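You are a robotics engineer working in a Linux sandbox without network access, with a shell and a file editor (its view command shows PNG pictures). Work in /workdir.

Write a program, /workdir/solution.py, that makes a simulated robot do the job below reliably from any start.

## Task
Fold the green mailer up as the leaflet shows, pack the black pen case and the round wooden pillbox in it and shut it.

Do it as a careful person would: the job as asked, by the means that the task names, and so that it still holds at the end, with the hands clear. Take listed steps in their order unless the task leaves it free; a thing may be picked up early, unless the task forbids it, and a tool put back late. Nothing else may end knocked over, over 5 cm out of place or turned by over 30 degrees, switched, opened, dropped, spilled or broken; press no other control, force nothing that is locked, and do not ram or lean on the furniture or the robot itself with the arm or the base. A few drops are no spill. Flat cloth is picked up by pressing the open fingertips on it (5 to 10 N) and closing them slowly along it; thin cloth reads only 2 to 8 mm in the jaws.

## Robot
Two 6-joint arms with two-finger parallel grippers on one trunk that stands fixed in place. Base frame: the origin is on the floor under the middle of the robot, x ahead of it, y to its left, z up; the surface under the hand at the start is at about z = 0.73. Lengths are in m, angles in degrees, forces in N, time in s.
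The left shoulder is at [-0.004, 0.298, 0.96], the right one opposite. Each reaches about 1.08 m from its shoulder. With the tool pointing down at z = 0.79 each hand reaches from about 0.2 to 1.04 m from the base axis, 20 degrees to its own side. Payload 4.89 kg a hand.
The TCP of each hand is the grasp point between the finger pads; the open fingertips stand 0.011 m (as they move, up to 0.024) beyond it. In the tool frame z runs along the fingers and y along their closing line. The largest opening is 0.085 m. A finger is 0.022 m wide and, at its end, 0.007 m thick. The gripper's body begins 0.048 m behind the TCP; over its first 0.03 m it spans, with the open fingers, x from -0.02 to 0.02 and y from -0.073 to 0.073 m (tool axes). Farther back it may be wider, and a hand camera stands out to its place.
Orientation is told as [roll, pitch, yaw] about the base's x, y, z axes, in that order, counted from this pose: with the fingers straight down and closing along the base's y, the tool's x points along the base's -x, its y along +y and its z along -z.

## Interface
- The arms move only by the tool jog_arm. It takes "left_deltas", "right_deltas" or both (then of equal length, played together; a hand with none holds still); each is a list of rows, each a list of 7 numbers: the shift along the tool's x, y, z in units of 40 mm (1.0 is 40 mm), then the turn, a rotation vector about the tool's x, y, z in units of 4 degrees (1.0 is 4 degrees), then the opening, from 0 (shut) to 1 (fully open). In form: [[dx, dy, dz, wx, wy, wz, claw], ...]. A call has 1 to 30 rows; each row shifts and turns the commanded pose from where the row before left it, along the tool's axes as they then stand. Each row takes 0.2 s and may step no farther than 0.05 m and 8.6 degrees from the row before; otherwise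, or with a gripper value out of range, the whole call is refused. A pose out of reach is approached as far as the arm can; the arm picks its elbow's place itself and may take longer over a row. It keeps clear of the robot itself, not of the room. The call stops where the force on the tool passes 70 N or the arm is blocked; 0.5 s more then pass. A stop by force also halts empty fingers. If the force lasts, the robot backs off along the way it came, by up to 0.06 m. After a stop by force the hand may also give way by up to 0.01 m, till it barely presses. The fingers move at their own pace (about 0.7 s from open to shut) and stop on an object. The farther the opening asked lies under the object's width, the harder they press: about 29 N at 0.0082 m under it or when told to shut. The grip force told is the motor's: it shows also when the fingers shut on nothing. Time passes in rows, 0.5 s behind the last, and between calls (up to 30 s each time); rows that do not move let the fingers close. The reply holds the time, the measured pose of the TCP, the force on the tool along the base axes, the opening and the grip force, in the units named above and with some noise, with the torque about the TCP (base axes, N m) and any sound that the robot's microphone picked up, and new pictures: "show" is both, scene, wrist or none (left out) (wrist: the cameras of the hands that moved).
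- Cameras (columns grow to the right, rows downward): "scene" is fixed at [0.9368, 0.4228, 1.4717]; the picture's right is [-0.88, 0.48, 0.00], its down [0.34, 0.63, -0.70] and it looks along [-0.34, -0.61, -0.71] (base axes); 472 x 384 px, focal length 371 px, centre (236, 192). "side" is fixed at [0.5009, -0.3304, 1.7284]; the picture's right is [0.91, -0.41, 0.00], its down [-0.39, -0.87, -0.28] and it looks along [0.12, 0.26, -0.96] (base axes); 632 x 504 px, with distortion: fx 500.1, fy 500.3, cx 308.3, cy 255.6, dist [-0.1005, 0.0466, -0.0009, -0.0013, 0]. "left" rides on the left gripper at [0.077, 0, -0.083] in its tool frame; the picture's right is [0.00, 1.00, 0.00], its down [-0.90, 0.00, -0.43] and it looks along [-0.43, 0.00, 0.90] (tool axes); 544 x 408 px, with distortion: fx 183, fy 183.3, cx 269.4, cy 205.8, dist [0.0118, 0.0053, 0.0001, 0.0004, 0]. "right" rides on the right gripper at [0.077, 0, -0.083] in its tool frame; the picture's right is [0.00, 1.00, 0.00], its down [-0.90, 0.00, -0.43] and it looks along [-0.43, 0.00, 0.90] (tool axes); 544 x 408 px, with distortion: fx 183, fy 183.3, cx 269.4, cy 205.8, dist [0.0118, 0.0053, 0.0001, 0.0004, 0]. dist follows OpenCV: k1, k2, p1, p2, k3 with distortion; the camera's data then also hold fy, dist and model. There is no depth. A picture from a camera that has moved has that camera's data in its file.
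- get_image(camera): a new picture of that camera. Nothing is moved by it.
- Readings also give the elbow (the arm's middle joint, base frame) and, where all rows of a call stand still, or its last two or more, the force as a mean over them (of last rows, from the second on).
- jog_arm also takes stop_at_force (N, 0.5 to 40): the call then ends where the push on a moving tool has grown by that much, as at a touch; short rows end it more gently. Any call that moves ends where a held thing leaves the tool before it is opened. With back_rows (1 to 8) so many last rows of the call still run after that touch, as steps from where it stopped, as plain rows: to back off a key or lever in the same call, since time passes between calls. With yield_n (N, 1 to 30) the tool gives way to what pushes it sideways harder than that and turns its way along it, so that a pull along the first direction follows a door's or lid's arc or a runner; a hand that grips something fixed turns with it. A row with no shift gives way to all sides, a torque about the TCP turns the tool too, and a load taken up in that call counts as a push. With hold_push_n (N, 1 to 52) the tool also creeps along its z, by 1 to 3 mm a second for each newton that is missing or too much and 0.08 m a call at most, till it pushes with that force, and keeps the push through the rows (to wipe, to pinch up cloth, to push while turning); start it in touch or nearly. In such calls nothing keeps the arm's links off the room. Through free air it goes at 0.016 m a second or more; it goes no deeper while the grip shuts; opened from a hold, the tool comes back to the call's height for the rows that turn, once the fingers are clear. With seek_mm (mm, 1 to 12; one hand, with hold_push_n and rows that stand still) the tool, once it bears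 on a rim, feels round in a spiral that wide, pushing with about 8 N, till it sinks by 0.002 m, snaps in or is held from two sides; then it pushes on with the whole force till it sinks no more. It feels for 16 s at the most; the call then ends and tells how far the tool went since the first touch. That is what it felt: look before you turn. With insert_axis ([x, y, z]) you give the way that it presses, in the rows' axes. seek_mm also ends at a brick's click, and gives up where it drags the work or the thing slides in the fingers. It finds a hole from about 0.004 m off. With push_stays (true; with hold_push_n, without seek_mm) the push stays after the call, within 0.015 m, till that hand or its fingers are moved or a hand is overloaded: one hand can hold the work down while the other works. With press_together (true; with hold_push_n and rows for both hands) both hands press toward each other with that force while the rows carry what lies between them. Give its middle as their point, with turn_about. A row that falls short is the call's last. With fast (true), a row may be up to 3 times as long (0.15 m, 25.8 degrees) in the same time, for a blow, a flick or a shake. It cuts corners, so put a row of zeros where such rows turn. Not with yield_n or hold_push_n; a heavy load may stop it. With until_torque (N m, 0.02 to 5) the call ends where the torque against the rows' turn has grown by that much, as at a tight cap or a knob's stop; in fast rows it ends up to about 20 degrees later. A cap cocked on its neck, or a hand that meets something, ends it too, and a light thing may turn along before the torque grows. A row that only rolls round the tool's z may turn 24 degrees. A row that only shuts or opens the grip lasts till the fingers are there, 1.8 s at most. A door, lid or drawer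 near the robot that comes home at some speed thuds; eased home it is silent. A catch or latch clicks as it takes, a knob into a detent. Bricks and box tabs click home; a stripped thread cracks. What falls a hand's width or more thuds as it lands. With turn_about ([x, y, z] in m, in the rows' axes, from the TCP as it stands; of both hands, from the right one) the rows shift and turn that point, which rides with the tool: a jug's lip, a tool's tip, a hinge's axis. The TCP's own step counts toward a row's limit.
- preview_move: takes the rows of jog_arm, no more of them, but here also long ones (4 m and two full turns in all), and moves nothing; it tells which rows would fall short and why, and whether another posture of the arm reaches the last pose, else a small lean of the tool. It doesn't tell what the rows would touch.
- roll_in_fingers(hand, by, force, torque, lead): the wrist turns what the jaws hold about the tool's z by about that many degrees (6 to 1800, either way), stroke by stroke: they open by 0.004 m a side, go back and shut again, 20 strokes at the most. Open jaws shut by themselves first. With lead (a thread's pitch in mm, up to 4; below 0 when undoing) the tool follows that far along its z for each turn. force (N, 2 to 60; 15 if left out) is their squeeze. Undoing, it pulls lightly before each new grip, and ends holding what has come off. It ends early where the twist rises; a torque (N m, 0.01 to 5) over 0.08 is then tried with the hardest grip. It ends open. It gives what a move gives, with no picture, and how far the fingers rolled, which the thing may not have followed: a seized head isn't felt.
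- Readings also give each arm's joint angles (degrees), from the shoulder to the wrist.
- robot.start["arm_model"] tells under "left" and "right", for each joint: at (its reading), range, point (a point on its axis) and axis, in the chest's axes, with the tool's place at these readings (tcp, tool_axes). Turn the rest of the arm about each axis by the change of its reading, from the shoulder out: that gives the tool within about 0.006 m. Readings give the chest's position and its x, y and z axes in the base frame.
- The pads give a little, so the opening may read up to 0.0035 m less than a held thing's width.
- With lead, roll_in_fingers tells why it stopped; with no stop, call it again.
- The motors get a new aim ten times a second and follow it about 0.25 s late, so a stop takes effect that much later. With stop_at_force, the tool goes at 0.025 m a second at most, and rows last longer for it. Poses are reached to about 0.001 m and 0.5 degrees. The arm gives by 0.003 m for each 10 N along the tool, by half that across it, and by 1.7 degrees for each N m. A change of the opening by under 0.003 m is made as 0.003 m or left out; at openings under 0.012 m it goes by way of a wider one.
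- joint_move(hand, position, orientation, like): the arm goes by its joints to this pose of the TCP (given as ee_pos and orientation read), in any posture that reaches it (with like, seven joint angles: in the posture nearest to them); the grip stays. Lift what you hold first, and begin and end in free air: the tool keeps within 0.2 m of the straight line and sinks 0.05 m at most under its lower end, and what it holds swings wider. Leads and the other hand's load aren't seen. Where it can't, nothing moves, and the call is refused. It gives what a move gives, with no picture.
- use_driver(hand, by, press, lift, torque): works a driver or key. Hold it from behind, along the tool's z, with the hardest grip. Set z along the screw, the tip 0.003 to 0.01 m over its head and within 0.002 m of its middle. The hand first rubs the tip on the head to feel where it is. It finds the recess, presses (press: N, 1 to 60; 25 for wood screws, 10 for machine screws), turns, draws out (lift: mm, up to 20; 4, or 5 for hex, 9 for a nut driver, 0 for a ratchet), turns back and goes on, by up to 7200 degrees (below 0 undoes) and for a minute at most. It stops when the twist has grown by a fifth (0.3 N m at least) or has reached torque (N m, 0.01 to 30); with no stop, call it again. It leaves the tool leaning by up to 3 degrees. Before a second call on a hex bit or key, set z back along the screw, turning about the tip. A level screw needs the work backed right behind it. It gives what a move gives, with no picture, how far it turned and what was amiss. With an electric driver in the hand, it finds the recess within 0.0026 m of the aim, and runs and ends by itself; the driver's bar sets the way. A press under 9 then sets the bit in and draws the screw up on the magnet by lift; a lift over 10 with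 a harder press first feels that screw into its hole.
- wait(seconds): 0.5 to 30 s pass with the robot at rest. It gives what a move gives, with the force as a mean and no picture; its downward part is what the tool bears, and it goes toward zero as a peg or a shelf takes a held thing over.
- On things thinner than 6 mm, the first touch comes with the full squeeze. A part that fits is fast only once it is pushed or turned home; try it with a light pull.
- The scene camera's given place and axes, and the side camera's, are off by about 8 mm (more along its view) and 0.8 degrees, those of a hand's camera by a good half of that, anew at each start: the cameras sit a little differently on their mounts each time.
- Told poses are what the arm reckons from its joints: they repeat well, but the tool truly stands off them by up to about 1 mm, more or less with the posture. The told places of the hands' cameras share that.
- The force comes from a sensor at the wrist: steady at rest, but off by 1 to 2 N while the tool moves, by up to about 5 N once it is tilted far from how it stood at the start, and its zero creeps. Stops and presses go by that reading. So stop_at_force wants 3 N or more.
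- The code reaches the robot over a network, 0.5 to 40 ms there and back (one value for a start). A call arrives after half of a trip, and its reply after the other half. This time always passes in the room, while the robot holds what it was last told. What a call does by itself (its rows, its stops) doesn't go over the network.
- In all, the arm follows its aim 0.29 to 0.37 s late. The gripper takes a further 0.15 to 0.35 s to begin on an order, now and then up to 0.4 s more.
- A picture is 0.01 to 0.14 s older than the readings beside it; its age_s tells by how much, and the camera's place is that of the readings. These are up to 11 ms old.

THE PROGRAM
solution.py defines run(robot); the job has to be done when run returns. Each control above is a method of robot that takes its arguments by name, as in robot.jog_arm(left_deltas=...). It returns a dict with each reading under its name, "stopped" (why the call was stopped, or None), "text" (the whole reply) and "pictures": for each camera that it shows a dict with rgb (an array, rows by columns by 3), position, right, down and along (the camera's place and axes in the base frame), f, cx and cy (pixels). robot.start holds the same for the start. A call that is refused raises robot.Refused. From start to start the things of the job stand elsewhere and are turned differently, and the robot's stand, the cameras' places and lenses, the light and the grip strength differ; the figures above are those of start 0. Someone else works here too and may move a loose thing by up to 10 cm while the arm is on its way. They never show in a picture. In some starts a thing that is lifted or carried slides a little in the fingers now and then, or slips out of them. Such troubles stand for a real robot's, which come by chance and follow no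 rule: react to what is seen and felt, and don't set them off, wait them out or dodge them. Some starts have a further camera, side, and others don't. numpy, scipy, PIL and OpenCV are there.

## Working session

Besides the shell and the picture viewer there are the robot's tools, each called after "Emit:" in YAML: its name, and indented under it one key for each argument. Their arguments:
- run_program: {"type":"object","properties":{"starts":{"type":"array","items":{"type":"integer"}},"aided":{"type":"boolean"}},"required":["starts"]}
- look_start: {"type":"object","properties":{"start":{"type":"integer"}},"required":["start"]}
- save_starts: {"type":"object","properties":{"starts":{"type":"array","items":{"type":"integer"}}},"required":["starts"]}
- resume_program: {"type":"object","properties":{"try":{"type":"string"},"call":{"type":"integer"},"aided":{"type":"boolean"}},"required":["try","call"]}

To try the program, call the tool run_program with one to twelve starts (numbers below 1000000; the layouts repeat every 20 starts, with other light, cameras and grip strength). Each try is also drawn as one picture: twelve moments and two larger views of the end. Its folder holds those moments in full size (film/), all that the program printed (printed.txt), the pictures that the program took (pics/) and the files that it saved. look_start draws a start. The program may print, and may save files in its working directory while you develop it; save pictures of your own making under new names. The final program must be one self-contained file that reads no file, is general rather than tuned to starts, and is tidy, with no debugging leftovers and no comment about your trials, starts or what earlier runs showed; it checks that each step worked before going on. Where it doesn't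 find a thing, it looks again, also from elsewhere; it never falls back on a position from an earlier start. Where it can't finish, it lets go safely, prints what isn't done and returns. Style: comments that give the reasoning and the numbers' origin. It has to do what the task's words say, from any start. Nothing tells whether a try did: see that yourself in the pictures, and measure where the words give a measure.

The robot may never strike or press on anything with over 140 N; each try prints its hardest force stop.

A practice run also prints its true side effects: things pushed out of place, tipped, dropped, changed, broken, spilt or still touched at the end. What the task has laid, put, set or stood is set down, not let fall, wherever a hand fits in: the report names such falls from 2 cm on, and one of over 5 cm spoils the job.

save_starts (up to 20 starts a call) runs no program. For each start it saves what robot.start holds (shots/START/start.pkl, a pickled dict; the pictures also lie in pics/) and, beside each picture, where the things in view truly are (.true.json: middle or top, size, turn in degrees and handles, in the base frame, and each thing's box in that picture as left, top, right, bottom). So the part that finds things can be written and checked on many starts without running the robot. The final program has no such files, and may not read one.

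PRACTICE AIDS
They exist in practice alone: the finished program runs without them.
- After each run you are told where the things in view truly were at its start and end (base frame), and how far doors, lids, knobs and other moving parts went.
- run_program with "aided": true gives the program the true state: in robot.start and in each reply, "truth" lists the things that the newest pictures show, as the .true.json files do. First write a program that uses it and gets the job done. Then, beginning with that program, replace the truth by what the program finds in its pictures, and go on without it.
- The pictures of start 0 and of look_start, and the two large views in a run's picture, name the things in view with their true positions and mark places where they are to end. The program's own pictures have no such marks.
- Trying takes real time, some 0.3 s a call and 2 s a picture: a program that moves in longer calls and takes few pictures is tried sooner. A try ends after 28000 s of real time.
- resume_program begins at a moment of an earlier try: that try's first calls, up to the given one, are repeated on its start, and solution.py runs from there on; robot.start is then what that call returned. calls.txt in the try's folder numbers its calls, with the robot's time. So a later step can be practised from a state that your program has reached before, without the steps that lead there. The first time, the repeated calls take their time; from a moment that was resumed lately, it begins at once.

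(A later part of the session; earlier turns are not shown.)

```bash
cd /workdir/dev; cat paths.py dbg.py x4.py x5.py m.py b.sh
```

```text
HINGE = 56.5
X_AXIS = np.array([1.0, 0.0, 0.0])


def wall_axes(end, angle):
    """Directions up a front (end -1) or back (+1) wall and out of its outer face."""
    return (np.array([0, end * cos(angle), sin(angle)]), np.array([0, end * sin(angle), -cos(angle)]))


def front_hook(y, z, tilt=30, opening=85):
    """near finger's pad corner at (y, z)"""
    axes = lean(0, -tilt, 90)
    return np.array([40, y, z]) + opening / 2 * np.array([0, cos(tilt), sin(tilt)]), axes, opening


def front_lift(angle, hinge=-HINGE, reach=50):
    along, outside = wall_axes(-1, angle)
    return front_hook(*((0, hinge, 1.5) + reach * along + 1.5 * outside)[1:])


def lid_push(angle, reach, back):
    along, outside = wall_axes(1, angle)
    axes = lean(np.interp(angle, [50, 125], [28, 10]), back)
    x = np.interp(angle, [50, 125], [25, 0])
    if reach is None:
        return (x, HINGE + 12.5, -20.5) + 233 * along, axes
    return touching((x, HINGE, 1.5) + reach * along + 1.5 * outside, outside, axes), axes


def front_press(angle, opening=14):
    along, outside = wall_axes(-1, angle)
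    tip = (40, -HINGE, 1.5) + 46 * along + 1.5 * outside + opening / 2 * np.array([0, cos(33), -sin(33)])
    return tip, turn(-33, 0, 0) @ lean(0, 0, 90), opening


def wall_grip(angle, opening=0, up=36, x=48, out=12):
    along, _ = wall_axes(-1, angle)
    return (x, -HINGE, 1.5) + up * along, turn(90 - angle, 0, 0) @ lean(out, 0, 90), opening


def ear_push(end, wall, angle):
    up, out = wall_axes(end, wall)
    at = lambda *values: np.interp(angle, [-25, 0, 30, 60, 90, 130, 165], values)
    if end > 0:
        axes = lean(at(52, 52, 48, 42, 28, 10, 3), at(8, 0, -10, -18, -25, -27, -28))
    else:
        axes = lean(12, at(-10, -10, -7, -3, 0, 0, 0))
    along, outside = cos(angle) * X_AXIS - sin(angle) * out, sin(angle) * X_AXIS + cos(angle) * out
    height = at(22, 22, 22, 22, 24, 28, 28) if end > 0 else 34
    point = (90, end * HINGE, 1.5) + height * up + at(34, 34, 36, 38, 38, 38, 38) * along + 1.5 * outside
    return touching(point, outside, axes), axes


def heading(angle):
    return np.array([cos(angle), 0, sin(angle)])


def side_lift(angle, y=-8, opening=0):
    """the finger's inner flank on the free edge, the tip 22 mm under it"""
    out = np.interp(angle, [40, 90], [30, 14])
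    axes, edge = lean(out, -4), (93.3, y, 1.5) + 137 * heading(angle)
    return edge + 22 * axes[:, 2] - (11 + opening / 2) * axes[:, 1], axes, opening


def roll(bend):
    """inner finger on the inner wall, outer finger behind the outer wall"""
    crease = (93.3, -8, 66.5) + 6.9 * heading(90 + bend / 2)
    outside = heading(bend)
    axes = lean(np.interp(bend, [0, 100, 165], [20, 22, 0]), -4)
    point = crease + np.interp(bend, [0, 130, 180], [46, 44, 40]) * heading(90 + bend) + 1.5 * outside
    opening = 62 if bend < 90 else (97 - point[0]) / -axes[0, 1]
    corners = np.array([(0, opening / 2 + y, z) for y, z in ((0, 0), (7, 0), (12, -9))]) @ axes.T
    return point - corners[np.argmin(corners @ outside)], axes, opening


def tilted(pose, angle):
    axes, pivot = turn(-angle, 0, 0), np.array([0, 58.0, 0])
    return (pivot + axes @ (pose[0] - pivot), axes @ pose[1], *pose[2:])


LID_HINGE = np.array([0, HINGE, 66.5])


def lid_axes(angle):
    """Directions along the lid (or flap) and out of its outer face; 0 is upright, 90 shut."""
    return wall_axes(1, 90 + angle)


def wing_push(angle):
    up, out = lid_axes(0)
    at = lambda *values: np.interp(angle, [-25, 0, 30, 60, 90, 130, 165], values)
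    axes = lean(at(45, 45, 42, 36, 26, 10, 3), at(8, 0, -10, -18, -25, -27, -28))
    along, outside = cos(angle) * X_AXIS - sin(angle) * out, sin(angle) * X_AXIS + cos(angle) * out
    point = LID_HINGE + 82 * X_AXIS + 42 * up + 38 * along + 1.5 * outside
    return touching(point, outside, axes), axes


def flap_grip(lid, flap, opening=0, x=20, up=14):
    along, _ = lid_axes(lid + flap)
    knee = LID_HINGE + x * X_AXIS + 109.7 * lid_axes(lid)[0]
    return knee + up * along, turn(lid + flap, 0, 0) @ lean(0, 0, 90), opening


def on_lid(lid, reach):
    along, outside = lid_axes(lid)
    return LID_HINGE + reach * along + 1.5 * outside


def straddle(lid, flap, opening=50, at=37):
    """near finger on the flap, far finger on the lid"""
    along, outside = lid_axes(lid + flap)
    near = LID_HINGE + 109.7 * lid_axes(lid)[0] + at * along + 1.5 * outside
    depth = (on_lid(lid, 0) - near) @ lid_axes(lid)[1]
    tilt = max(-8, lid - 90 + math.degrees(math.asin(min(1, depth / opening))))
    axes, across = lean(0, -tilt, 90), np.array([0, cos(tilt), sin(tilt)])
    near = near + max(0, 7 * across @ outside) * outside
    return near + opening / 2 * across, axes, opening


def lid_press(lid, reach, tilt=10):
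    """far finger of the open hand on the lid"""
    return on_lid(lid, reach) - 25 * np.array([0, cos(tilt), sin(tilt)]), lean(0, -tilt, 90), 50


def rim_press(depth, y=0):
    return np.array([100, y, 68 - 5 * sin(25) / cos(25) - depth]), lean(25, 0, 90)

np.set_printoptions(precision=1, suppress=True, linewidth=200)
SHORT={'front wall':'F','back wall':'B','lid':'lid','tuck flap':'flap'}
for _s in ('left','right'):
    for _a,_b in (('front ear','fe'),('back ear','be'),('outer wall','out'),('wall top','top'),('inner wall','in'),('lid wing','wing')): SHORT[_s+' '+_a]=_b+_s[0].upper()
def truth(H,tag='',cams=('side','scene'),box=None):
    o={}
    for c in cams:
        r=H.robot.get_image(camera=c); T=r.get('truth') or []
        if isinstance(T,dict): T=T.get('things',[])
        for t in T:
            n=t['name'].replace('green mailer ','')
            if 'now' in t: o[SHORT.get(n,n)]=t['now']
            elif t['name']=='green mailer': o['base']=t
            elif 'pen' in n: o['pen']=t
            elif 'pill' in n: o['pill']=t
    b=o.get('base')
    print(f"[{tag}] t={H.reply['time_s']:.0f}",b and (b['centre'],b['yaw'],b['tilt']),' '.join(f'{k}={v:.0f}' for k,v in sorted(o.items()) if isinstance(v,float) and abs(v)>1),
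          'FL',H.force(LEFT) if box is None else H.force(LEFT)@box.axes,'FR',H.force(RIGHT) if box is None else H.force(RIGHT)@box.axes)
    return o
def true_box(H,tag='',cams=('side','scene')):
    b=truth(H,tag,cams)['base']; return Frame(b['centre'][0]*1000,b['centre'][1]*1000,730,b['yaw'])
_mv=Hands.move
def _move(self,paths,step=45,**o):
    ok=_mv(self,paths,step,**o)
    if not ok:
        print('STOP',str(self.reply['stopped'])[:150])
        if 'stop_at_force' not in o: print([l for l in self.reply['text'].split('\n') if not l.startswith(('left_','chest'))]); raise Failed('stop')
    t=self.reply['text']
    for line in t.split('\n'):
        if not line.startswith(('left','right','chest','time_s')): print('  >>',line[:200])
    return ok
Hands.move=_move

import json
def ckpt(H,box,tag):
    with open('ckpt.txt','a') as f: f.write(json.dumps([tag,H.reply['time_s'],[*box.origin.tolist(),box.yaw],{s:[a[0].tolist(),a[1].tolist(),float(a[2])] for s,a in H.aim.items()}])+'\n')
def restore(H):
    tag,t,b,aims=RESUME
    H.aim={int(s):(np.array(a[0]),np.array(a[1]),a[2]) for s,a in aims.items()}
    return Frame(*b)
def go(H,box,side,*poses,**kw): return H.move({side:[box.pose(side,np.array(p[0],float),*p[1:]) for p in poses]},**kw)
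def up(pose,dz,w=None): return (pose[0]+dz*UP,pose[1],(pose[2] if len(pose)>2 else 0) if w is None else w)
def back_off(pose,d,w=None): return (pose[0]-d*pose[1][:,2],pose[1],(pose[2] if len(pose)>2 else 0) if w is None else w)
def press(H,box,side,x,y,axes,high=110,depth=12,w=0):
    p=touching((x,y,3),UP,axes)
    go(H,box,side,((x,y,high),axes,w),(p+(0,0,6),axes,w)); f=H.force(side)[2]
    go(H,box,side,(p-(0,0,depth),axes,w),step=6); print('press',side,round(H.force(side)[2]-f,1))
def lift_off(H,box,side,high=110):
    p,axes,w=H.aim[side]; p=p.copy(); p[2]=box.origin[2]+high+20
    H.move({side:[(H.aim[side][0]+(0,0,16),axes,w),(p,axes,w)]})
def rng(a,b,d): return np.linspace(a,b,int(round(abs(b-a)/d))+1)
def take_wall(H,box,side,angle,**k):
    g=wall_grip(angle,36,**k); c=wall_grip(angle,0,**k)
    go(H,box,side,back_off(g,70),g,c,c,c); print('grip',H.opening(side),H.reply[NAME[side]+'_grip_force'],H.force(side)@box.axes)
def leave_wall(H,box,side,angle,**k):
    g=wall_grip(angle,30,**k); go(H,box,side,g,g,g,back_off(g,70))
def run(robot):
    H=Hands(robot)
    try: main(H)
    except Failed as e: print('failed',e)
ALL=('side','scene','left','right')
def drag(H,goal):
    box=true_box(H); A=lean(15,0)
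    for k in range(3):
        P=touching((125,10,3),UP,A)
        H.move({s:[box.pose(s,P+(0,0,40),A),box.pose(s,P+(0,0,4),A),box.pose(s,P-(0,0,6),A)] for s in NAME})
        d=goal.origin-box.origin; g=Frame(*(goal.origin+d/np.linalg.norm(d)*3),-90)
        H.move({s:[g.pose(s,P-(0,0,6),A)] for s in NAME},step=12)
        H.move({s:[g.pose(s,P+(0,0,6),A),g.pose(s,P+(0,0,60),A)] for s in NAME})
        box=true_box(H,'drag')
        if np.linalg.norm(box.origin-goal.origin)<3.5: break
    return box
def prebend(H,box):
    press(H,box,LEFT,45,102,lean(25,20,60),high=60)
    go(H,box,RIGHT,front_hook(-138,45,15),front_hook(-130,0,25),front_hook(-112,-28),*[front_lift(x,HINGE,163) for x in rng(0,84,8.4)])
    truth(H,'prebend',box=box); H.wait(4)
    go(H,box,RIGHT,*[front_lift(x,HINGE,163) for x in rng(75,27,8)])
    truth(H,'prebent',box=box)
    lift_off(H,box,LEFT,90)
    go(H,box,RIGHT,*[front_hook(-17-105*cos(x),-39+105*sin(x)) for x in rng(46,4,7)])
    truth(H,'rocked',box=box)
    press(H,box,LEFT,45,8,lean(28,0),high=100)
    return true_box(H,'held')
def front(H,box):
    go(H,box,RIGHT,*[front_lift(x) for x in rng(0,60,12)]); truth(H,'front 60',box=box)
    G=lambda a,w=0: wall_grip(a,w,x=40,out=0,up=42)
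    go(H,box,RIGHT,*[(G(60)[0]+(w/2-1.5)*np.array([0,cos(30),sin(30)])*(w>0),G(60)[1],w) for w in (70,50,30,12,0,0)])
    print(H.opening(RIGHT))
    go(H,box,LEFT,((55,8,30),lean(28,0)),((110,0,60),lean(22,0,30)))
    press(H,box,LEFT,185,0,lean(15,0,90),high=50,w=70)
    go(H,box,RIGHT,*[G(a) for a in rng(67,123,8)],*[front_press(123)]*2,*[front_press(a) for a in rng(129,154,5)]); truth(H,'front 148',box=box); H.wait(12)
    truth(H,'front 148',box=box,cams=('right','side'))
    go(H,box,RIGHT,*[front_press(a) for a in rng(141,123,9)],G(115,16),G(107,20),G(99,24),G(91,28),G(86,30),up(G(86,30),60)); truth(H,'front rest',box=box)
LID=[(a,None,np.interp(a,[45,80],[-6,0])) for a in rng(27,92,6.5)]+[(102,208,6),(112,205,15),(122,170,22),(128,110,22),(134,60,18),(141,54,11),(148,52,5)]
def back(H,box):
    p,a=lid_push(*LID[0])
    go(H,box,RIGHT,((170,0,120),lean(20,0,50)),((180,200,p[2]),a),((130,p[1],p[2]),a),(p,a)); truth(H,'behind flap',box=box)
    go(H,box,RIGHT,*[lid_push(*x) for x in LID[1:11]]); truth(H,'back 92',box=box,cams=ALL)
    go(H,box,RIGHT,*[lid_push(*x) for x in LID[11:]],step=25); truth(H,'back 148',box=box,cams=ALL); H.wait(12)
    go(H,box,RIGHT,*[lid_push(*x) for x in LID[-2:7:-1]],step=25)
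    go(H,box,RIGHT,up(lid_push(*LID[8]),60)); truth(H,'back rest',box=box,cams=ALL)
    go(H,box,RIGHT,((150,-20,270),lean(15,0)))
    H.move({LEFT:[(*H.aim[LEFT][:2],85)]}); lift_off(H,box,LEFT,120)
    return true_box(H,'walls',ALL)
def ears(H,box,side,fr,bk):
    for end,wall in ((1,bk),(-1,fr)):
        s=ear_push(end,wall,-25)
        way=[((150,-50,110),s[1]),up(s,70)] if end<0 else [((220,10,110),s[1]),back_off((s[0]+(25,0,0),s[1]),50),(s[0]+(25,0,0),s[1])]
        go(H,box,side,*way,*[ear_push(end,wall,a) for a in rng(-25,168,12)]); truth(H,'ear max',cams=(NAME[side],'side'),box=box); H.wait(2)
        go(H,box,side,*[ear_push(end,wall,a) for a in rng(150,70,16)],back_off(ear_push(end,wall,70),70))
        truth(H,'ear rest',cams=(NAME[side],'side'),box=box)
def lift_side(H,box,side):
    G=wall_grip(88,x=58)
    go(H,box,-side,*[tilted(G,a) for a in (0,8,15,22)]); truth(H,'tilted',box=box)
    p,a,w=side_lift(16,-32)
    go(H,box,side,((200,-40,130),a),(p+(32,0,70),a),(p+(32,0,-3),a),(p+(0,0,-3),a),side_lift(20,-32),side_lift(25,-32)); truth(H,'hooked',box=box)
    go(H,box,-side,*[tilted(G,a) for a in (15,8,0)],up(G,-3)); truth(H,'lowered',box=box)
    go(H,box,side,*[side_lift(x,np.interp(x,[25,70],[-32,-8])) for x in rng(33,97,8)]); truth(H,'side up',box=box,cams=ALL); H.wait(3)
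    go(H,box,side,*[side_lift(x) for x in rng(88,40,12)],up(side_lift(35),90)); truth(H,'side rest',box=box)
def right_back(H,box,side):
    p,a=lid_push(52,None,0)
    go(H,box,side,((190,20,190),a),((190,p[1],190),a),((110,p[1],p[2]),a),(p,a),*[lid_push(x,None,0) for x in rng(60,102,7)]); truth(H,'B pushed',box=box,cams=ALL)
    go(H,box,side,*[lid_push(x,None,0) for x in (95,88,80)],up(lid_push(78,None,0),50),((190,30,250),lean(20,0))); truth(H,'B rest',box=box,cams=ALL)
def roll_side(H,box,side):
    def T(t,c=('side',)): truth(H,t+f' o={H.opening(side):.1f}',box=box,cams=c)
    def P(x,z,out,w): return ((x,-8,z),lean(out,-4),w)
    p,a,w=side_lift(40,opening=62)
    go(H,box,side,(p+(15,0,80),a,62),(p+(15,0,0),a,62),*[side_lift(x,opening=62) for x in rng(40,88,12)],roll(0))
    go(H,box,side,*[roll(b) for b in rng(10,150,10)],step=12); T('r150')
    for k in range(4):
        go(H,box,side,P(84,20,-4,40),P(89,13,-10,40),*[P(90,13,-10,0)]*3); T('deep')
        go(H,box,side,*[P(90,14+i,-10+3*i,0) for i in range(1,5)],P(90,18,0,0),P(90,18,0,0)); T('rot')
        if H.opening(side)<11.5: break
    go(H,box,side,P(90,-1,0,0),step=3); T('down')
    go(H,box,side,P(90,9,0,0),*[P(90,9,0,30)]*3,P(90,85,0,30),P(90,85,0,0),P(90,85,0,0),P(90,72,0,0)); T('free')
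    go(H,box,side,P(90,52,0,0),step=3); T('strip')
    go(H,box,side,P(90,90,0,0),((150,-8,130),lean(15,0),0)); T('left',ALL)
HOLD=dict(x=50,out=30,up=44)
def wing(H,box,side):
    s=wing_push(-25)
    go(H,box,side,((200,0,150),s[1]),((200,s[0][1],150),s[1]),(s[0]+(25,0,0),s[1]),*[wing_push(a) for a in rng(-25,95,12)]); truth(H,'wing 95',cams=(NAME[side],'side'),box=box)
    go(H,box,side,*[wing_push(a) for a in rng(107,168,12)]); truth(H,'wing max',cams=(NAME[side],'side'),box=box); H.wait(2)
    go(H,box,side,*[wing_push(a) for a in rng(150,70,16)],back_off(wing_push(70),70))
    truth(H,'wing rest',cams=(NAME[side],'side'),box=box)
def flap(H,box,side):
    G=lambda l,f,w=0: flap_grip(l,f,w,x=30)
    go(H,box,side,((130,0,255),lean(10,0,90),70),up(G(0,0,70),62),G(0,0,70),*[G(0,0)]*4); truth(H,f'flap held {H.opening(side):.1f}',box=box,cams=ALL)
    for l,f in ((-15,30),(-30,65),(-45,105)):
        go(H,box,side,*[G(l+k*3,f-k*7) for k in (3,2,1,0)]); truth(H,f'flap {l} {f}',box=box,cams=('side',))
    H.wait(3)
    go(H,box,side,*[G(-45+k*4,105-k*9) for k in range(1,6)],*[G(-25,60,40)]*3,back_off(G(-25,60,40),70)); truth(H,'flap rest',box=box,cams=ALL)
def hold_rim(H,box,side):
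    go(H,box,side,((150,-10,200),rim_press(0)[1]),rim_press(-30),rim_press(-6)); f=H.force(side)
    go(H,box,side,rim_press(6),step=4); print('rim',(H.force(side)-f)@box.axes)
def pick(H,t,width,z,yaw):
    c=np.array(t['centre'])*1000; A=turn(0,0,yaw)@DOWN
    P=lambda h,w:(np.array([c[0],c[1],730+h+tip_length(width)]),A,w)
    p,a,w=H.aim[RIGHT]
    H.move({RIGHT:[(np.array([p[0],p[1]-60,900]),a,w),P(130,width+30),P(z,width+30),*[P(z,0)]*4]}); print('grip',H.opening(RIGHT),H.reply['right_grip_force'])
    H.move({RIGHT:[P(95,0)]},carrying=True)
def pack(H,box):
    o=truth(H)
    y=o['pen']['yaw']; y=(y+45)%180-45
    pick(H,o['pen'],36,7,y)
    T=lambda x,y,z,A,w,width:(box.to_base((x,y,z+tip_length(width))),box.axes@A,w)
    A=lean(0,0,90)
    H.move({RIGHT:[T(190,-45,95,A,0,36),T(5,-45,95,A,0,36),T(5,0,90,A,0,36),T(5,0,30,A,0,36)]},carrying=True); truth(H,'pen over',box=box,cams=ALL)
    H.move({RIGHT:[T(5,0,4,A,0,36)]},step=4,stop_at_force=4); print(box.from_base(H.measured(RIGHT)[0])-(0,0,tip_length(36)))
    p,a,w=H.aim[RIGHT]
    H.move({RIGHT:[(p,a,42)]*3+[(p+(0,0,30),a,42),T(5,-20,95,A,42,36)]}); truth(H,'pen down',box=box,cams=ALL); print(box.from_base(np.array(truth(H,cams=ALL)['pen']['centre'])*1000))
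    B=lean(0,6)
    go(H,box,RIGHT,((5,-35,95),lean(0,0,45)),((5,-36,90),B),((5,-34,11),B)); go(H,box,RIGHT,((5,3,11),B),step=8); go(H,box,RIGHT,((5,-10,11),B),((5,-30,95),lean(0,0)))
    o=truth(H,'pushed',box=box,cams=ALL); print(box.from_base(np.array(o['pen']['centre'])*1000),o['pen']['yaw'])
    go(H,box,RIGHT,((190,-45,95),lean(0,0)))
    pick(H,o['pill'],51,5,0)
    A=lean(0,0)
    H.move({RIGHT:[T(190,-45,95,A,0,51),T(5,-40,95,A,0,51),T(5,-17,90,A,0,51),T(5,-17,25,A,0,51)]},carrying=True)
    H.move({RIGHT:[T(5,-17,2,A,0,51)]},step=4,stop_at_force=4); print(box.from_base(H.measured(RIGHT)[0])-(0,0,tip_length(51)))
    p,a,w=H.aim[RIGHT]
    H.move({RIGHT:[(p,a,62)]*3+[(p+(0,0,30),a,62),T(5,-25,95,A,62,51)]}); o=truth(H,'pill down',box=box,cams=ALL); print(box.from_base(np.array(o['pill']['centre'])*1000))
CLOSE=[(-19,57),(-10,59),(0,62),(10,66),(20,72),(28,80),(35,90),(41,100),(46,110),(50,116),(54,119),(58,119),(62,117),(65,115)]
def close(H,box):
    s=straddle(*CLOSE[0]); out=lid_axes(sum(CLOSE[0]))[1]
    go(H,box,RIGHT,((10,-60,150),lean(0,-15,40)),((10,-50,250),lean(0,-15,90),50),(np.array([0,s[0][1]+20,250]),s[1],50),(s[0]+25*out,s[1],50),s)
    for a,b in ((1,14),):
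        go(H,box,RIGHT,*[straddle(*c) for c in CLOSE[a:b]],step=15); truth(H,f'close {CLOSE[b-1]}',box=box,cams=('side','scene','right'))
    go(H,box,RIGHT,lid_press(69,62,20),lid_press(72,70,17),lid_press(75,78,13),step=6); truth(H,'tucked',box=box,cams=ALL)
    go(H,box,RIGHT,*[lid_press(a,78+(a-75)*1.3) for a in rng(78,87,3)]); truth(H,'87',box=box,cams=ALL)
    go(H,box,RIGHT,up(lid_press(90,98),-8),step=3); truth(H,'pressed',box=box,cams=ALL)
    H.wait(3); go(H,box,RIGHT,up(lid_press(90,98),10),up(lid_press(90,98),100)); truth(H,'released',box=box,cams=ALL)
    go(H,box,LEFT,rim_press(-10),((160,0,180),rim_press(0)[1])); H.wait(10); truth(H,'end',box=box,cams=ALL)
import pickle
def main(H):
    T=H.robot.start['truth']; T=T['things'] if isinstance(T,dict) else T
    b=[t for t in T if t['name']=='green mailer'][0]; box=Frame(b['centre'][0]*1000,b['centre'][1]*1000,730,b['yaw'])
    C=box.to_base((0,50,0)); F=Frame(C[0],C[1],730,-90)
    out=[H.robot.start['pictures']]; tr={t['name']:t for t in T}
    for x,y,spin in ((270,-50,-45),(170,-50,10),(160,-20,90)):
        H.move({s:[F.pose(s,np.array([x,y,260.]),lean(0,0,spin),0)]*3 for s in NAME},show='wrist')
        out.append(H.reply['pictures']); T=H.reply['truth']; T=T['things'] if isinstance(T,dict) else T
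        tr.update({t['name']:t for t in T})
    pickle.dump((out,tr),open('survey.pkl','wb'))
#!/bin/bash
# R=020 T=tag ./b.sh files...  embeds that checkpoint and tells the call to resume from
cd /workdir/dev; cat "$@" > ../solution.py
if [ -n "$R" ]; then python - <<P
import glob,json
d=glob.glob('/workdir/runs/$R*')[0]
c=[json.loads(l) for f in glob.glob(d+'/**/ckpt.txt',recursive=True) for l in open(f)]
c=[x for x in c if x[0]=='$T'][-1]
open('/workdir/solution.py','a').write('\nRESUME='+repr(c)+'\n')
print(d,[l.strip() for l in open(d+'/calls.txt') if abs(float(l.split()[1])-c[1])<0.3])
P
fi
python -c "import ast;ast.parse(open('../solution.py').read())" && echo built
```

```bash
cd /workdir/dev; cat geo.py reach.py chk.py s6.py v3.py v4.py; ls ../runs ../shots; cat ../shots/0/pics/*scene*.true.json | head -c 3000
```

```text
import numpy as np, math, cv2, pickle
from scipy.spatial.transform import Rotation as Rot
from scipy.spatial import cKDTree
def rot(axis, deg):
    a = np.asarray(axis, float); return Rot.from_rotvec(a/np.linalg.norm(a)*math.radians(deg)).as_matrix()
def mir(P): return [(-x,y) for x,y in P]
EAR=[(90,59),(140,59),(143,62),(143,103),(119,118),(90,120)]
WING=[(82,124),(97,128),(112,138),(127,153),(139,172),(139,205),(82,224)]
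PAN={'base':(None,None,None,[(-93,-56.5),(93,-56.5),(93,56.5),(-93,56.5)]),
 'front':('base',(0,-56.5),(-1,0,0),[(-90,-56.5),(90,-56.5),(90,-121),(-90,-121)]),
 'back':('base',(0,56.5),(1,0,0),[(-90,56.5),(90,56.5),(90,121.5),(-90,121.5)]),
 'lid':('back',(0,121.5),(1,0,0),[(-82,121.5),(82,121.5),(82,231),(-82,231)]),
 'flap':('lid',(0,231.2),(1,0,0),[(-78,231),(78,231),(78,272),(73,283),(62,290),(-62,290),(-73,283),(-78,272)])}
for n,s in (('R',1),('L',-1)):
    f=lambda P:[(s*x,y) for x,y in P]; ax=(0,-s,0)
    PAN['fear'+n]=('front',(s*90,0),ax,f([(x,-y) for x,y in EAR]))
    PAN['bear'+n]=('back',(s*90,0),ax,f(EAR))
    PAN['wing'+n]=('lid',(s*82,0),ax,f(WING))
    PAN['out'+n]=('base',(s*93.3,0),ax,f([(93.3,-58),(158.3,-58),(158.3,58),(93.3,58)]))
    PAN['top'+n]=('out'+n,(s*158.3,0),ax,f([(158.3,-54),(165.2,-54),(165.2,54),(158.3,54)]))
    PAN['in'+n]=('top'+n,(s*165.2,0),ax,f([(165.2,-53.5),(229,-51),(229,51),(165.2,53.5)]))
def frames(A):
    T={}
    for n,(par,piv,ax,P) in PAN.items():
        if par is None: T[n]=(np.eye(3),np.array([0,0,1.5])); continue
        R0,t0=T[par]; R=rot(ax,A.get(n,0)); p=np.array([*piv,0.])
        T[n]=(R0@R,t0+R0@(p-R@p))
    return T
def on(A,n,x,y,d=0):
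    R,t=frames(A)[n]; return t+R@np.array([x,y,d],float)
def tiplen(w): return 11+math.sqrt(57.5**2-(w/2-5.7)**2)-44
def hand_parts(w):
    """convex prisms: (name, yz polygon, x half range); z forward from TCP"""
    h=w/2; t=tiplen(w); P=[]
    k=w/85
    knee=(60+12*k,-68-27*k)
    for s in (1,-1):
        m=lambda L:[(s*a,b) for a,b in L]
        P.append(('tip%d'%s,m([(h,t),(h+7,t),(h+12,t-9),(h+12,t-42),(h,t-42)]),(-11,11)))
        P.append(('fol',m([(h,t-42),(h+14,t-42),(h+31,t-50),(h+31,t-56),(h+2,t-52)]),(-14,14)))
        P.append(('coup',m([(h+31,t-50),(knee[0]+3,knee[1]),(knee[0]-4,knee[1]-7),(36,-85),(h+20,t-56)]),(-14,14)))
        P.append(('link',m([(h+1,t-45),(h+13,t-45),(20,-84),(7,-84)]),(-19.5,19.5)))
    P.append(('palm',[(-20,-50),(20,-50),(42,-80),(42,-90),(-42,-90),(-42,-80)],(-15,15)))
    P.append(('body',[(-42,-90),(42,-90),(38,-210),(-38,-210)],(-38,38)))
    P.append(('cam',[(-20,-83),(20,-83),(20,-130),(-20,-130)],(60,105)))
    P.append(('box',[(-20,-85),(20,-85),(20,-135),(-20,-135)],(-58,-30)))
    return P
_c={}
def hand_pts(w):
    w=round(w)
    if w in _c: return _c[w]
    pts=[];lab=[]
    for n,poly,(x0,x1) in hand_parts(w):
        poly=np.array(poly,float)
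        for a,b in zip(poly,np.roll(poly,-1,0)):
            for u in np.linspace(0,1,int(np.linalg.norm(b-a)/5)+2)[:-1]:
                for x in np.linspace(x0,x1,int((x1-x0)/8)+2):
                    q=a+(b-a)*u
                    if n=='body' and math.hypot(x,q[0])>44: continue
                    pts.append((x,*q)); lab.append(n)
    _c[w]=np.array(pts),np.array(lab); return _c[w]
def polydist(Q,poly):
    poly=np.array(poly,float); d=np.full(len(Q),1e9); cr=[]
    for a,b in zip(poly,np.roll(poly,-1,0)):
        e=b-a; u=np.clip((Q[:,:2]-a)@e/(e@e),0,1); d=np.minimum(d,np.linalg.norm(Q[:,:2]-a-u[:,None]*e,axis=1))
        cr.append(e[0]*(Q[:,1]-a[1])-e[1]*(Q[:,0]-a[0]))
    cr=np.array(cr); ins=(cr>=0).all(0)|(cr<=0).all(0)
    return np.hypot(np.where(ins,0,d),Q[:,2])-1.5
def clear(A,p,R,w,edge=-1e9,lim=12):
    """p = TCP (mm). returns {(part,panel):clearance}"""
    pts,lab=hand_pts(w); W=p+pts@R.T; o={}
    for n,(Rn,tn) in frames(A).items():
        d=polydist((W-tn)@Rn,PAN[n][3])
        for l in set(lab[d<lim]): o[l,n]=d[lab==l].min()
    d=np.hypot(np.maximum(W[:,2],0),np.maximum(edge-W[:,1],0))
    for l in set(lab[d<lim]): o[l,'table']=d[lab==l].min()
    return o
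def hh(a,b):
    A=a[0]+hand_pts(a[2])[0]@a[1].T; B=b[0]+hand_pts(b[2])[0]@b[1].T
    return cKDTree(A).query(B)[0].min()
def fmt(o): return ' '.join(f'{a}/{b}:{v:.0f}' for (a,b),v in sorted(o.items(),key=lambda x:x[1]))
def draw(A,hands,az=20,el=25,sc=1.1,size=(460,420),ctr=(0,0,90)):
    V=rot([1,0,0],-(90-el))@rot([0,0,1],-az); faces=[]
    for n,(R,t) in frames(A).items(): faces.append((t+np.c_[np.array(PAN[n][3],float),np.zeros(len(PAN[n][3]))]@R.T,(70,160,80)))
    for (p,R,w),col in zip(hands,((200,120,60),(90,90,220))):
        for n,poly,(x0,x1) in hand_parts(w):
            a=[p+R@np.array([x0,*q]) for q in poly]; b=[p+R@np.array([x1,*q]) for q in poly]
            faces+=[(np.array(a),col),(np.array(b),col)]+[(np.array([a[i-1],a[i],b[i],b[i-1]]),col) for i in range(len(a))]
    im=np.full((size[1],size[0],3),255,np.uint8); zb=np.full(im.shape[:2],-1e9)
    yy,xx=np.mgrid[:size[1],:size[0]]
    for F,col in faces:
        Q=(F-ctr)@V.T; uv=np.c_[size[0]/2+Q[:,0]*sc,size[1]/2-Q[:,1]*sc]
        c,_,rk,_=np.linalg.lstsq(np.c_[uv,np.ones(len(uv))],Q[:,2],rcond=1e-6)
        if rk<3: continue
        m=np.zeros(im.shape[:2],np.uint8); cv2.fillPoly(m,[np.round(uv).astype(np.int32)],1); cv2.polylines(m,[np.round(uv).astype(np.int32)],True,2)
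        z=np.clip(c[0]*xx+c[1]*yy+c[2],Q[:,2].min(),Q[:,2].max()); k=(m>0)&(z>zb-0.3); zb[k]=z[k]
        sh=0.6+0.4/np.sqrt(1+(c[0]*sc)**2+(c[1]*sc)**2)
        im[k]=np.array(col)*sh; im[k&(m==2)]=0
    return im
# ---- arms
class Arm:
    def __init__(s,start,h):
        m=start['arm_model'][h]; idx=[0,1,3,4,5,6]
        s.at=np.array(m['at'])[idx]; s.rng=np.array(m['range'])[idx]; s.pt=np.array(m['point'])[idx]+start['chest position']; s.ax=np.array(m['axis'])[idx]
        s.tcp=np.array(m['tcp'])+start['chest position']; s.R=np.array(m['tool_axes']).T; s.q=s.at.copy()
    def fk(s,q):
        R=np.eye(3);t=np.zeros(3);P=[];Ax=[]
        for i in range(6):
            P.append(R@s.pt[i]+t); Ax.append(R@s.ax[i]); Ri=rot(s.ax[i],q[i]-s.at[i]); t=t+R@(s.pt[i]-Ri@s.pt[i]); R=R@Ri
        return R@s.tcp+t,R@s.R,np.array(P),np.array(Ax)
    def ik(s,p,Rt,q=None):
        q=(s.q if q is None else q).copy()
        for it in range(60):
            x,R,P,Ax=s.fk(q); e=np.r_[p-x,0.3*Rot.from_matrix(Rt@R.T).as_rotvec()]
            if np.linalg.norm(e)<2e-4: break
            J=np.vstack([np.cross(Ax,x-P).T,0.3*Ax.T]); d=J.T@np.linalg.solve(J@J.T+1e-4*np.eye(6),e)
            d=np.degrees(d); d*=min(1,15/np.abs(d).max()); q=np.clip(q+d,s.rng[:,0],s.rng[:,1])
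        s.q=q; return q,np.linalg.norm(e)
    def links(s,q):
        x,R,P,Ax=s.fk(q); w=x-R[:,2]*0.242; out=[]
        for a,b,r in ((P[2],P[3],0.05),(P[3],P[4],0.05),(P[4],w,0.05),(w+0*w,w-R[:,2]*0.02,0.05),(w,x-R[:,2]*0.12,0.042)):
            for u in np.linspace(0,1,12): out.append([*(a+(b-a)*u),r])
        return np.array(out)
def armgap(a,b): return (np.linalg.norm(a[:,None,:3]-b[None,:,:3],axis=2)-a[:,None,3]-b[None,:,3]).min()
def lean(ax,ay,spin=0):
    """wrist leans by the rotation vector (ax toward +X, ay toward +Y) in deg; spin 0: camera toward -Y, spin 90: camera toward +X"""
    R0=np.column_stack([[0,-1,0],[-1,0,0],[0,0,-1]])
    return Rot.from_rotvec(np.radians([-ay,ax,0])).as_matrix()@rot([0,0,1],spin)@R0
def hand(tip,R,w=0): return (np.asarray(tip,float)-R[:,2]*tiplen(w),R,w)
import geo,pickle,numpy as np
_st=pickle.load(open('/workdir/shots/3/start.pkl','rb'))
ARM={-1:geo.Arm(_st,'left'),1:geo.Arm(_st,'right')}
def seg(P,a,b):
    e=b-a; u=np.clip((P-a)@e/(e@e),0,1); return np.linalg.norm(P-a-u[...,None]*e,axis=-1)
def beam(P): return np.hypot(np.maximum(P[...,0]-150,0),np.maximum(P[...,2]-800,0))
def margins(side,pose,q=None):
    """pose in base mm -> dict of margins (neg = bad), q, links"""
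    arm=ARM[side]; q,e=arm.ik(pose[0]/1000,pose[1],arm.at if q is None else q); _,R,P,Ax=arm.fk(q); P=P*1000
    w3=pose[0]-pose[1][:,2]*242; pts=pose[0]+geo.hand_pts(pose[2])[0]@pose[1].T
    elb=P[2]+(P[1]-P[2])@Ax[1]*Ax[1]
    m={'ik':-e*1000+2 if e>1e-3 else 99,'elbow':157-q[2],'straight':q[2]-15,'w2':beam(P[4])-64,'w1':beam(P[3])-64,'w3':beam(w3)-60,'hand':beam(pts).min()-20,
       'upper':min(seg(w3,P[1],elb),seg(P[4],P[1],elb))-125,'handup':seg(pts,P[1],elb).min()-80,'q6':175-abs(q[5]),'q4':273-q[3],'q5':abs(q[4])-12}
    return m,q,(P,w3)
if __name__=='__main__':
    exec(open('core.py').read()); F=Frame(0,0,730,-90)
    rows,good=pickle.load(open('lim.pkl','rb'))
    for q,w1,w2,w3,v,why in rows:
        m,q,_=margins(1,F.pose(1,v[:3],lean(*v[3:])),q); k=min(m,key=m.get)
        if abs(m[k])>4: print(np.round(v),k,round(m[k]),'hand',round(m['hand']),'up',round(m['upper']),round(m['handup']))
    print(len(rows))
import geo,reach
from geo import clear,fmt,hand,hh
exec(open('core.py').read()+open('paths.py').read())
M=Frame(0,0,0,0)
XS=[500,650]
def rm(side,p):
    out=[]
    for x,y in ((XS[0],30),(XS[0],-30),(XS[1],0)):
        m,q,(P,w3)=reach.margins(side,Frame(x,y,730,-90).pose(side,np.array(p[0],float),*p[1:])); k=min(m,key=m.get)
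        if m[k]<3: out.append(f'{x},{y}:{k}{m[k]:.0f}')
    if P[3][2]<850: out.append(f'w1z={P[3][2]-790:.0f}@{P[3][0]:.0f},{P[3][1]:.0f}')
    return ' '.join(out)
def show(tag,A,R,L=None,lim=9,edge=-92):
    h=M.pose(1,np.array(R[0],float),*R[1:]); o=clear(A,*h,edge=edge,lim=lim); t=f'{tag} tip={np.round(R[0])} '+fmt(o)+' ['+rm(1,R)+']'
    if L: 
        l=M.pose(-1,np.array(L[0],float),*L[1:]); t+='  || L: '+fmt({k:v for k,v in clear(A,*l,edge=edge,lim=lim).items() if 'tip' not in k[0] or k[1] not in('base','table','inL','back') and v>0.5})+f' hh={hh(h,l):.0f} ['+rm(-1,L)+']'
        g=1e9
        for x in XS:
            F=Frame(x,0,730,-90); qs={s:reach.margins(s,F.pose(s,np.array(p[0],float),*p[1:]))[1] for s,p in ((1,R),(-1,L))}
            g=min(g,geo.armgap(reach.ARM[1].links(qs[1]),reach.ARM[-1].links(qs[-1])))
        if g<0.06: t+=f' arms={g*1000:.0f}'
    print(t)
exec(open('chk.py').read())
def rng(a,b,d): return np.linspace(a,b,int(round(abs(b-a)/d))+1)
LID=[(a,None,np.interp(a,[45,80],[-6,0])) for a in rng(27,92,6.5)]+[(102,208,6),(112,205,15),(122,170,22),(128,110,22),(134,60,18),(141,54,11),(148,52,5)]
G=lambda a,w=0: wall_grip(a,w,x=40,out=0,up=42)
K={'hook0':front_hook(-138,45,15),'hook1':front_hook(-130,0,25),'hook2':front_hook(-112,-28),'lift0':front_lift(0,HINGE,163),'lift30':front_lift(30,HINGE,163),'lift84':front_lift(84,HINGE,163),
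 'f0':front_lift(0),'f60':front_lift(60),'G60':G(60),'p154':front_press(154),'lid27':lid_push(*LID[0]),'lid60':lid_push(*LID[5]),'lid92':lid_push(*LID[10]),'lid122':lid_push(*LID[13]),'lid148':lid_push(*LID[-1]),
 'h1':((45,102,8),lean(25,20,60)),'h2':((45,8,8),lean(28,0)),'h3':((185,0,8),lean(15,0,90),70),'grip':wall_grip(88,x=58),
 'ear-25':ear_push(1,86,-25),'ear165':ear_push(1,86,165),'fear':ear_push(-1,86,0),'sl':side_lift(16,-32),'rb':lid_push(60,None,0),'wing':wing_push(-25),'flap0':up if 0 else (flap_grip(0,0,70,30)[0]+(0,0,62),lean(0,0,90),70),'flap':flap_grip(-50,105,0,30),'cl':straddle(-19,57),'pen':((5,0,90),lean(0,0,90),36)}
import sys
for name,F in (('19',Frame(388,0,730,-90)),('19+',Frame(388,-60,730,-90)),('6',Frame(488,0,730,-90)),('3',Frame(643,0,730,-90)),('3+',Frame(643,60,730,-90)),('18',Frame(690,270,730,-45)),('18b',Frame(660,300,730,-75))):
    for side in (1,-1):
        o=[]
        for k,p in K.items():
            m,q,_=reach.margins(side,F.pose(side,np.array(p[0],float),*p[1:])); j=min(m,key=m.get)
            if m[j]<2: o.append(f'{k}:{j}{m[j]:.0f}')
        print(name,side,' '.join(o))
import pickle,sys,time,glob,json
exec(open('core.py').read()+open('view.py').read()+open('model.py').read())
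np.set_printoptions(precision=2,suppress=True,linewidth=200)
for s in range(20):
    st=pickle.load(open(f'../shots/{s}/start.pkl','rb')); T={}
    for f in glob.glob(f'../shots/{s}/pics/*.true.json'):
        d=json.load(open(f)); d=d if isinstance(d,list) else d['things']
        for t in d: T[t['name']]=t
    m=T['green mailer']; t=time.time()
    b=find_blank([View(p,np.zeros(6),85 if c in('left','right') else None) for c,p in st['pictures'].items() if c!='side'],730)
    print(s,(b.origin-1000*np.array(m['centre']))[:2],wrap(b.yaw-m['yaw']),round(float(find_blank.dbg),2),round(time.time()-t,1),end=' | ')
print()
for run in ('034_start21','034_start38'):
    V,tr=pickle.load(open(f'../runs/{run}/survey.pkl','rb')); M={'left':np.zeros(6),'right':np.zeros(6)}
    views=[View(st[c],M[c],0) for st in V[1:] for c in st]; t=time.time()
    b=find_blank(views,730); print(b.origin,b.yaw,find_blank.dbg)
    b,f,q=fit_mailer(views,b,{},mounts=list(M.values()),spans=(14,8,4,3)); m=tr['green mailer']
    print(b.origin-1000*np.array(m['centre']),wrap(b.yaw-m['yaw']),q,fit_mailer.dbg,time.time()-t)
    for v in views:
        b2,f,q=fit_mailer([v],b,{}); print('  ',b2.origin-b.origin,round(b2.yaw-b.yaw,2),round(q,2),fit_mailer.dbg[1:])
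import pickle,sys,time,glob,json
exec(open('core.py').read()+open('view.py').read()+open('model.py').read())
for s in range(20):
    st=pickle.load(open(f'../shots/{s}/start.pkl','rb')); T={}
    for f in glob.glob(f'../shots/{s}/pics/*.true.json'):
        d=json.load(open(f)); d=d if isinstance(d,list) else d['things']
        for t in d: T[t['name']]=t
    m=T['green mailer']; b=Frame(m['centre'][0]*1000,m['centre'][1]*1000,730,m['yaw']); free=0
    for c,p in st['pictures'].items():
        v=View(p,np.zeros(6),85 if c in('left','right') else None)
        if c in ('side','scene'): 
            pass
        col=v.sample(on_table(730)); near=np.linalg.norm(GRID-b.to_base((0,50,0))[:2]-(40,0),axis=2)<300
        k=near&(col[...,0]<0.1)&(col[...,2]>4.2)
        if k.sum()<100: continue
        ref=np.percentile(col[k][:,1],65); free=free|(abs(col[...,1]-ref)<0.06)&(abs(col[...,0])<0.1)|(col[...,0]>GREEN)&near
    free=cv2.morphologyEx(np.uint8(free),cv2.MORPH_OPEN,np.ones((3,3)))
    n,lab=cv2.connectedComponents(free); i,j=np.round((b.origin[:2]-GRID[0,0])/CELL).astype(int); P=GRID[lab==lab[i,j]]
    pb=T.get('small peg board',{}).get('centre'); k=(P[:,1]<-330)
    print(s,'edge',np.percentile(P[k,0],1) if k.any() else None,'end',np.percentile(P[:,1],0.2),'peg',pb,'items y',T['black pen case']['centre'][1],T['round wooden pillbox']['centre'][1],[ (n,t['centre'],t['size']) for n,t in T.items() if s==12 and 'mailer' not in n])
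../runs:
002_start0
003_start19
004_start19
005_start9
006_start9
007_start9
008_start17
009_start17
010_start17
011_start17
012_start13
013_start13
014_start13
015_start17
016_start3
017_start3
018_start17
019_start17
020_start17
021_start17
022_start17
023_start17
024_start17
025_start17
026_start17
027_start17
028_start17
029_start17
030_start17
031_start17
032_start17
033_start17
034_start21
034_start38

../shots:
0
1
10
11
12
13
14
15
16
17
18
19
2
3
4
5
6
7
8
9
{"time_s": 0.0, "things": [{"name": "green mailer", "centre": [0.566, -0.071, 0.731], "size": [0.186, 0.113, 0.003], "yaw": -107.0, "tilt": 0, "foot_top_z": [0.73, 0.733], "box": [248, 196, 311, 259]}, {"name": "black pen case", "centre": [0.668, -0.344, 0.739], "size": [0.135, 0.036, 0.019], "yaw": -121.0, "tilt": 0, "foot_top_z": [0.73, 0.749], "box": [187, 154, 206, 190]}, {"name": "green mailer inside", "top": [0.57, -0.072, 0.733], "size": [0.142, 0.086], "yaw": -107.0}, {"name": "round wooden pillbox", "centre": [0.546, -0.381, 0.74], "size": [0.051, 0.051, 0.02], "yaw": -49.0, "tilt": 0, "foot_top_z": [0.73, 0.75], "box": [220, 145, 237, 159]}, {"name": "green mailer left outer wall", "centre": [0.603, 0.05, 0.731], "moves": "turns", "axis": [0.96, -0.29, 0.0], "pivot": [0.593, 0.019, 0.731], "now": -0.0, "shut_open": [90.0, 0.0], "box": [265, 251, 321, 284]}, {"name": "green mailer left front ear", "centre": [0.516, 0.065, 0.731], "handles": [[0.525, 0.082, 0.731]], "moves": "turns", "axis": [0.96, -0.29, 0.0], "pivot": [0.506, 0.042, 0.731], "now": -0.0, "shut_open": [90.0, 0.0], "box": [312, 246, 339, 268]}, {"name": "green mailer front wall", "centre": [0.481, -0.045, 0.731], "moves": "turns", "axis": [0.29, 0.96, 0.0], "pivot": [0.512, -0.054, 0.731], "now": 0.0, "shut_open": [90.0, 0.0], "box":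 [289, 193, 336, 250]}, {"name": "green mailer left wall top", "centre": [0.613, 0.084, 0.731], "moves": "turns", "axis": [0.96, -0.29, 0.0], "pivot": [0.612, 0.081, 0.731], "now": 0.0, "shut_open": [90.0, 0.0], "box": [273, 275, 320, 285]}, {"name": "green mailer left back ear", "centre": [0.683, 0.014, 0.731], "handles": [[0.685, 0.034, 0.731]], "moves": "turns", "axis": [0.96, -0.29, 0.0], "pivot": [0.678, -0.011, 0.731], "now": 0.0, "shut_open": [90.0, 0.0], "box": [238, 258, 268, 281]}, {"name": "green mailer left inner wall", "centre": [0.623, 0.118, 0.731], "handles": [[0.631, 0.141, 0.731]], "moves": "turns", "axis": [0.96, -0.29, 0.0], "pivot": [0.614, 0.087, 0.731], "now": 0.0, "shut_open": [90.0, 0.0], "box": [274, 277, 329, 312]}, {"name": "green mailer back wall", "centre": [0.651, -0.097, 0.731], "moves": "turns", "axis": [-0.29, -0.96, 0.0], "pivot": [0.62, -0.087, 0.731], "now": -0.0, "shut_open": [90.0, 0.0], "box": [224, 203, 264, 263]}, {"name": "green mailer right front ear", "centre": [0.449, -0.155, 0.731], "handles": [[0.447, -0.175, 0.731]], "moves": "turns", "axis": [-0.96, 0.29, 0.0], "pivot": [0.454, -0.13, 0.731], "now": -0.0, "shut_open": [90.0, 0.0], "box": [285, 181, 310, 196]}, {"name": "green mailer right outer wall", "centre": [0.529, -0.191, 0.731], "moves": "turns", "axis": [-0.96, 0.29, 0.0], "pivot": [0.539, -0.16, 0.731], "now": -0.0, "shut_open": [90.0, 0.0], "box": [242, 180, 288, 202]}, {"name": "green mailer left lid wing", "centre": [0.766, -0.021, 0.731], "handles": [[0.784, -0.001, 0.731]], "moves": "turns", "axis": [0.96, -0.29, 0.0], "pivot": [0.757, -0.043, 0.731], "now": 0.0, "shut_open": [90.0,
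```

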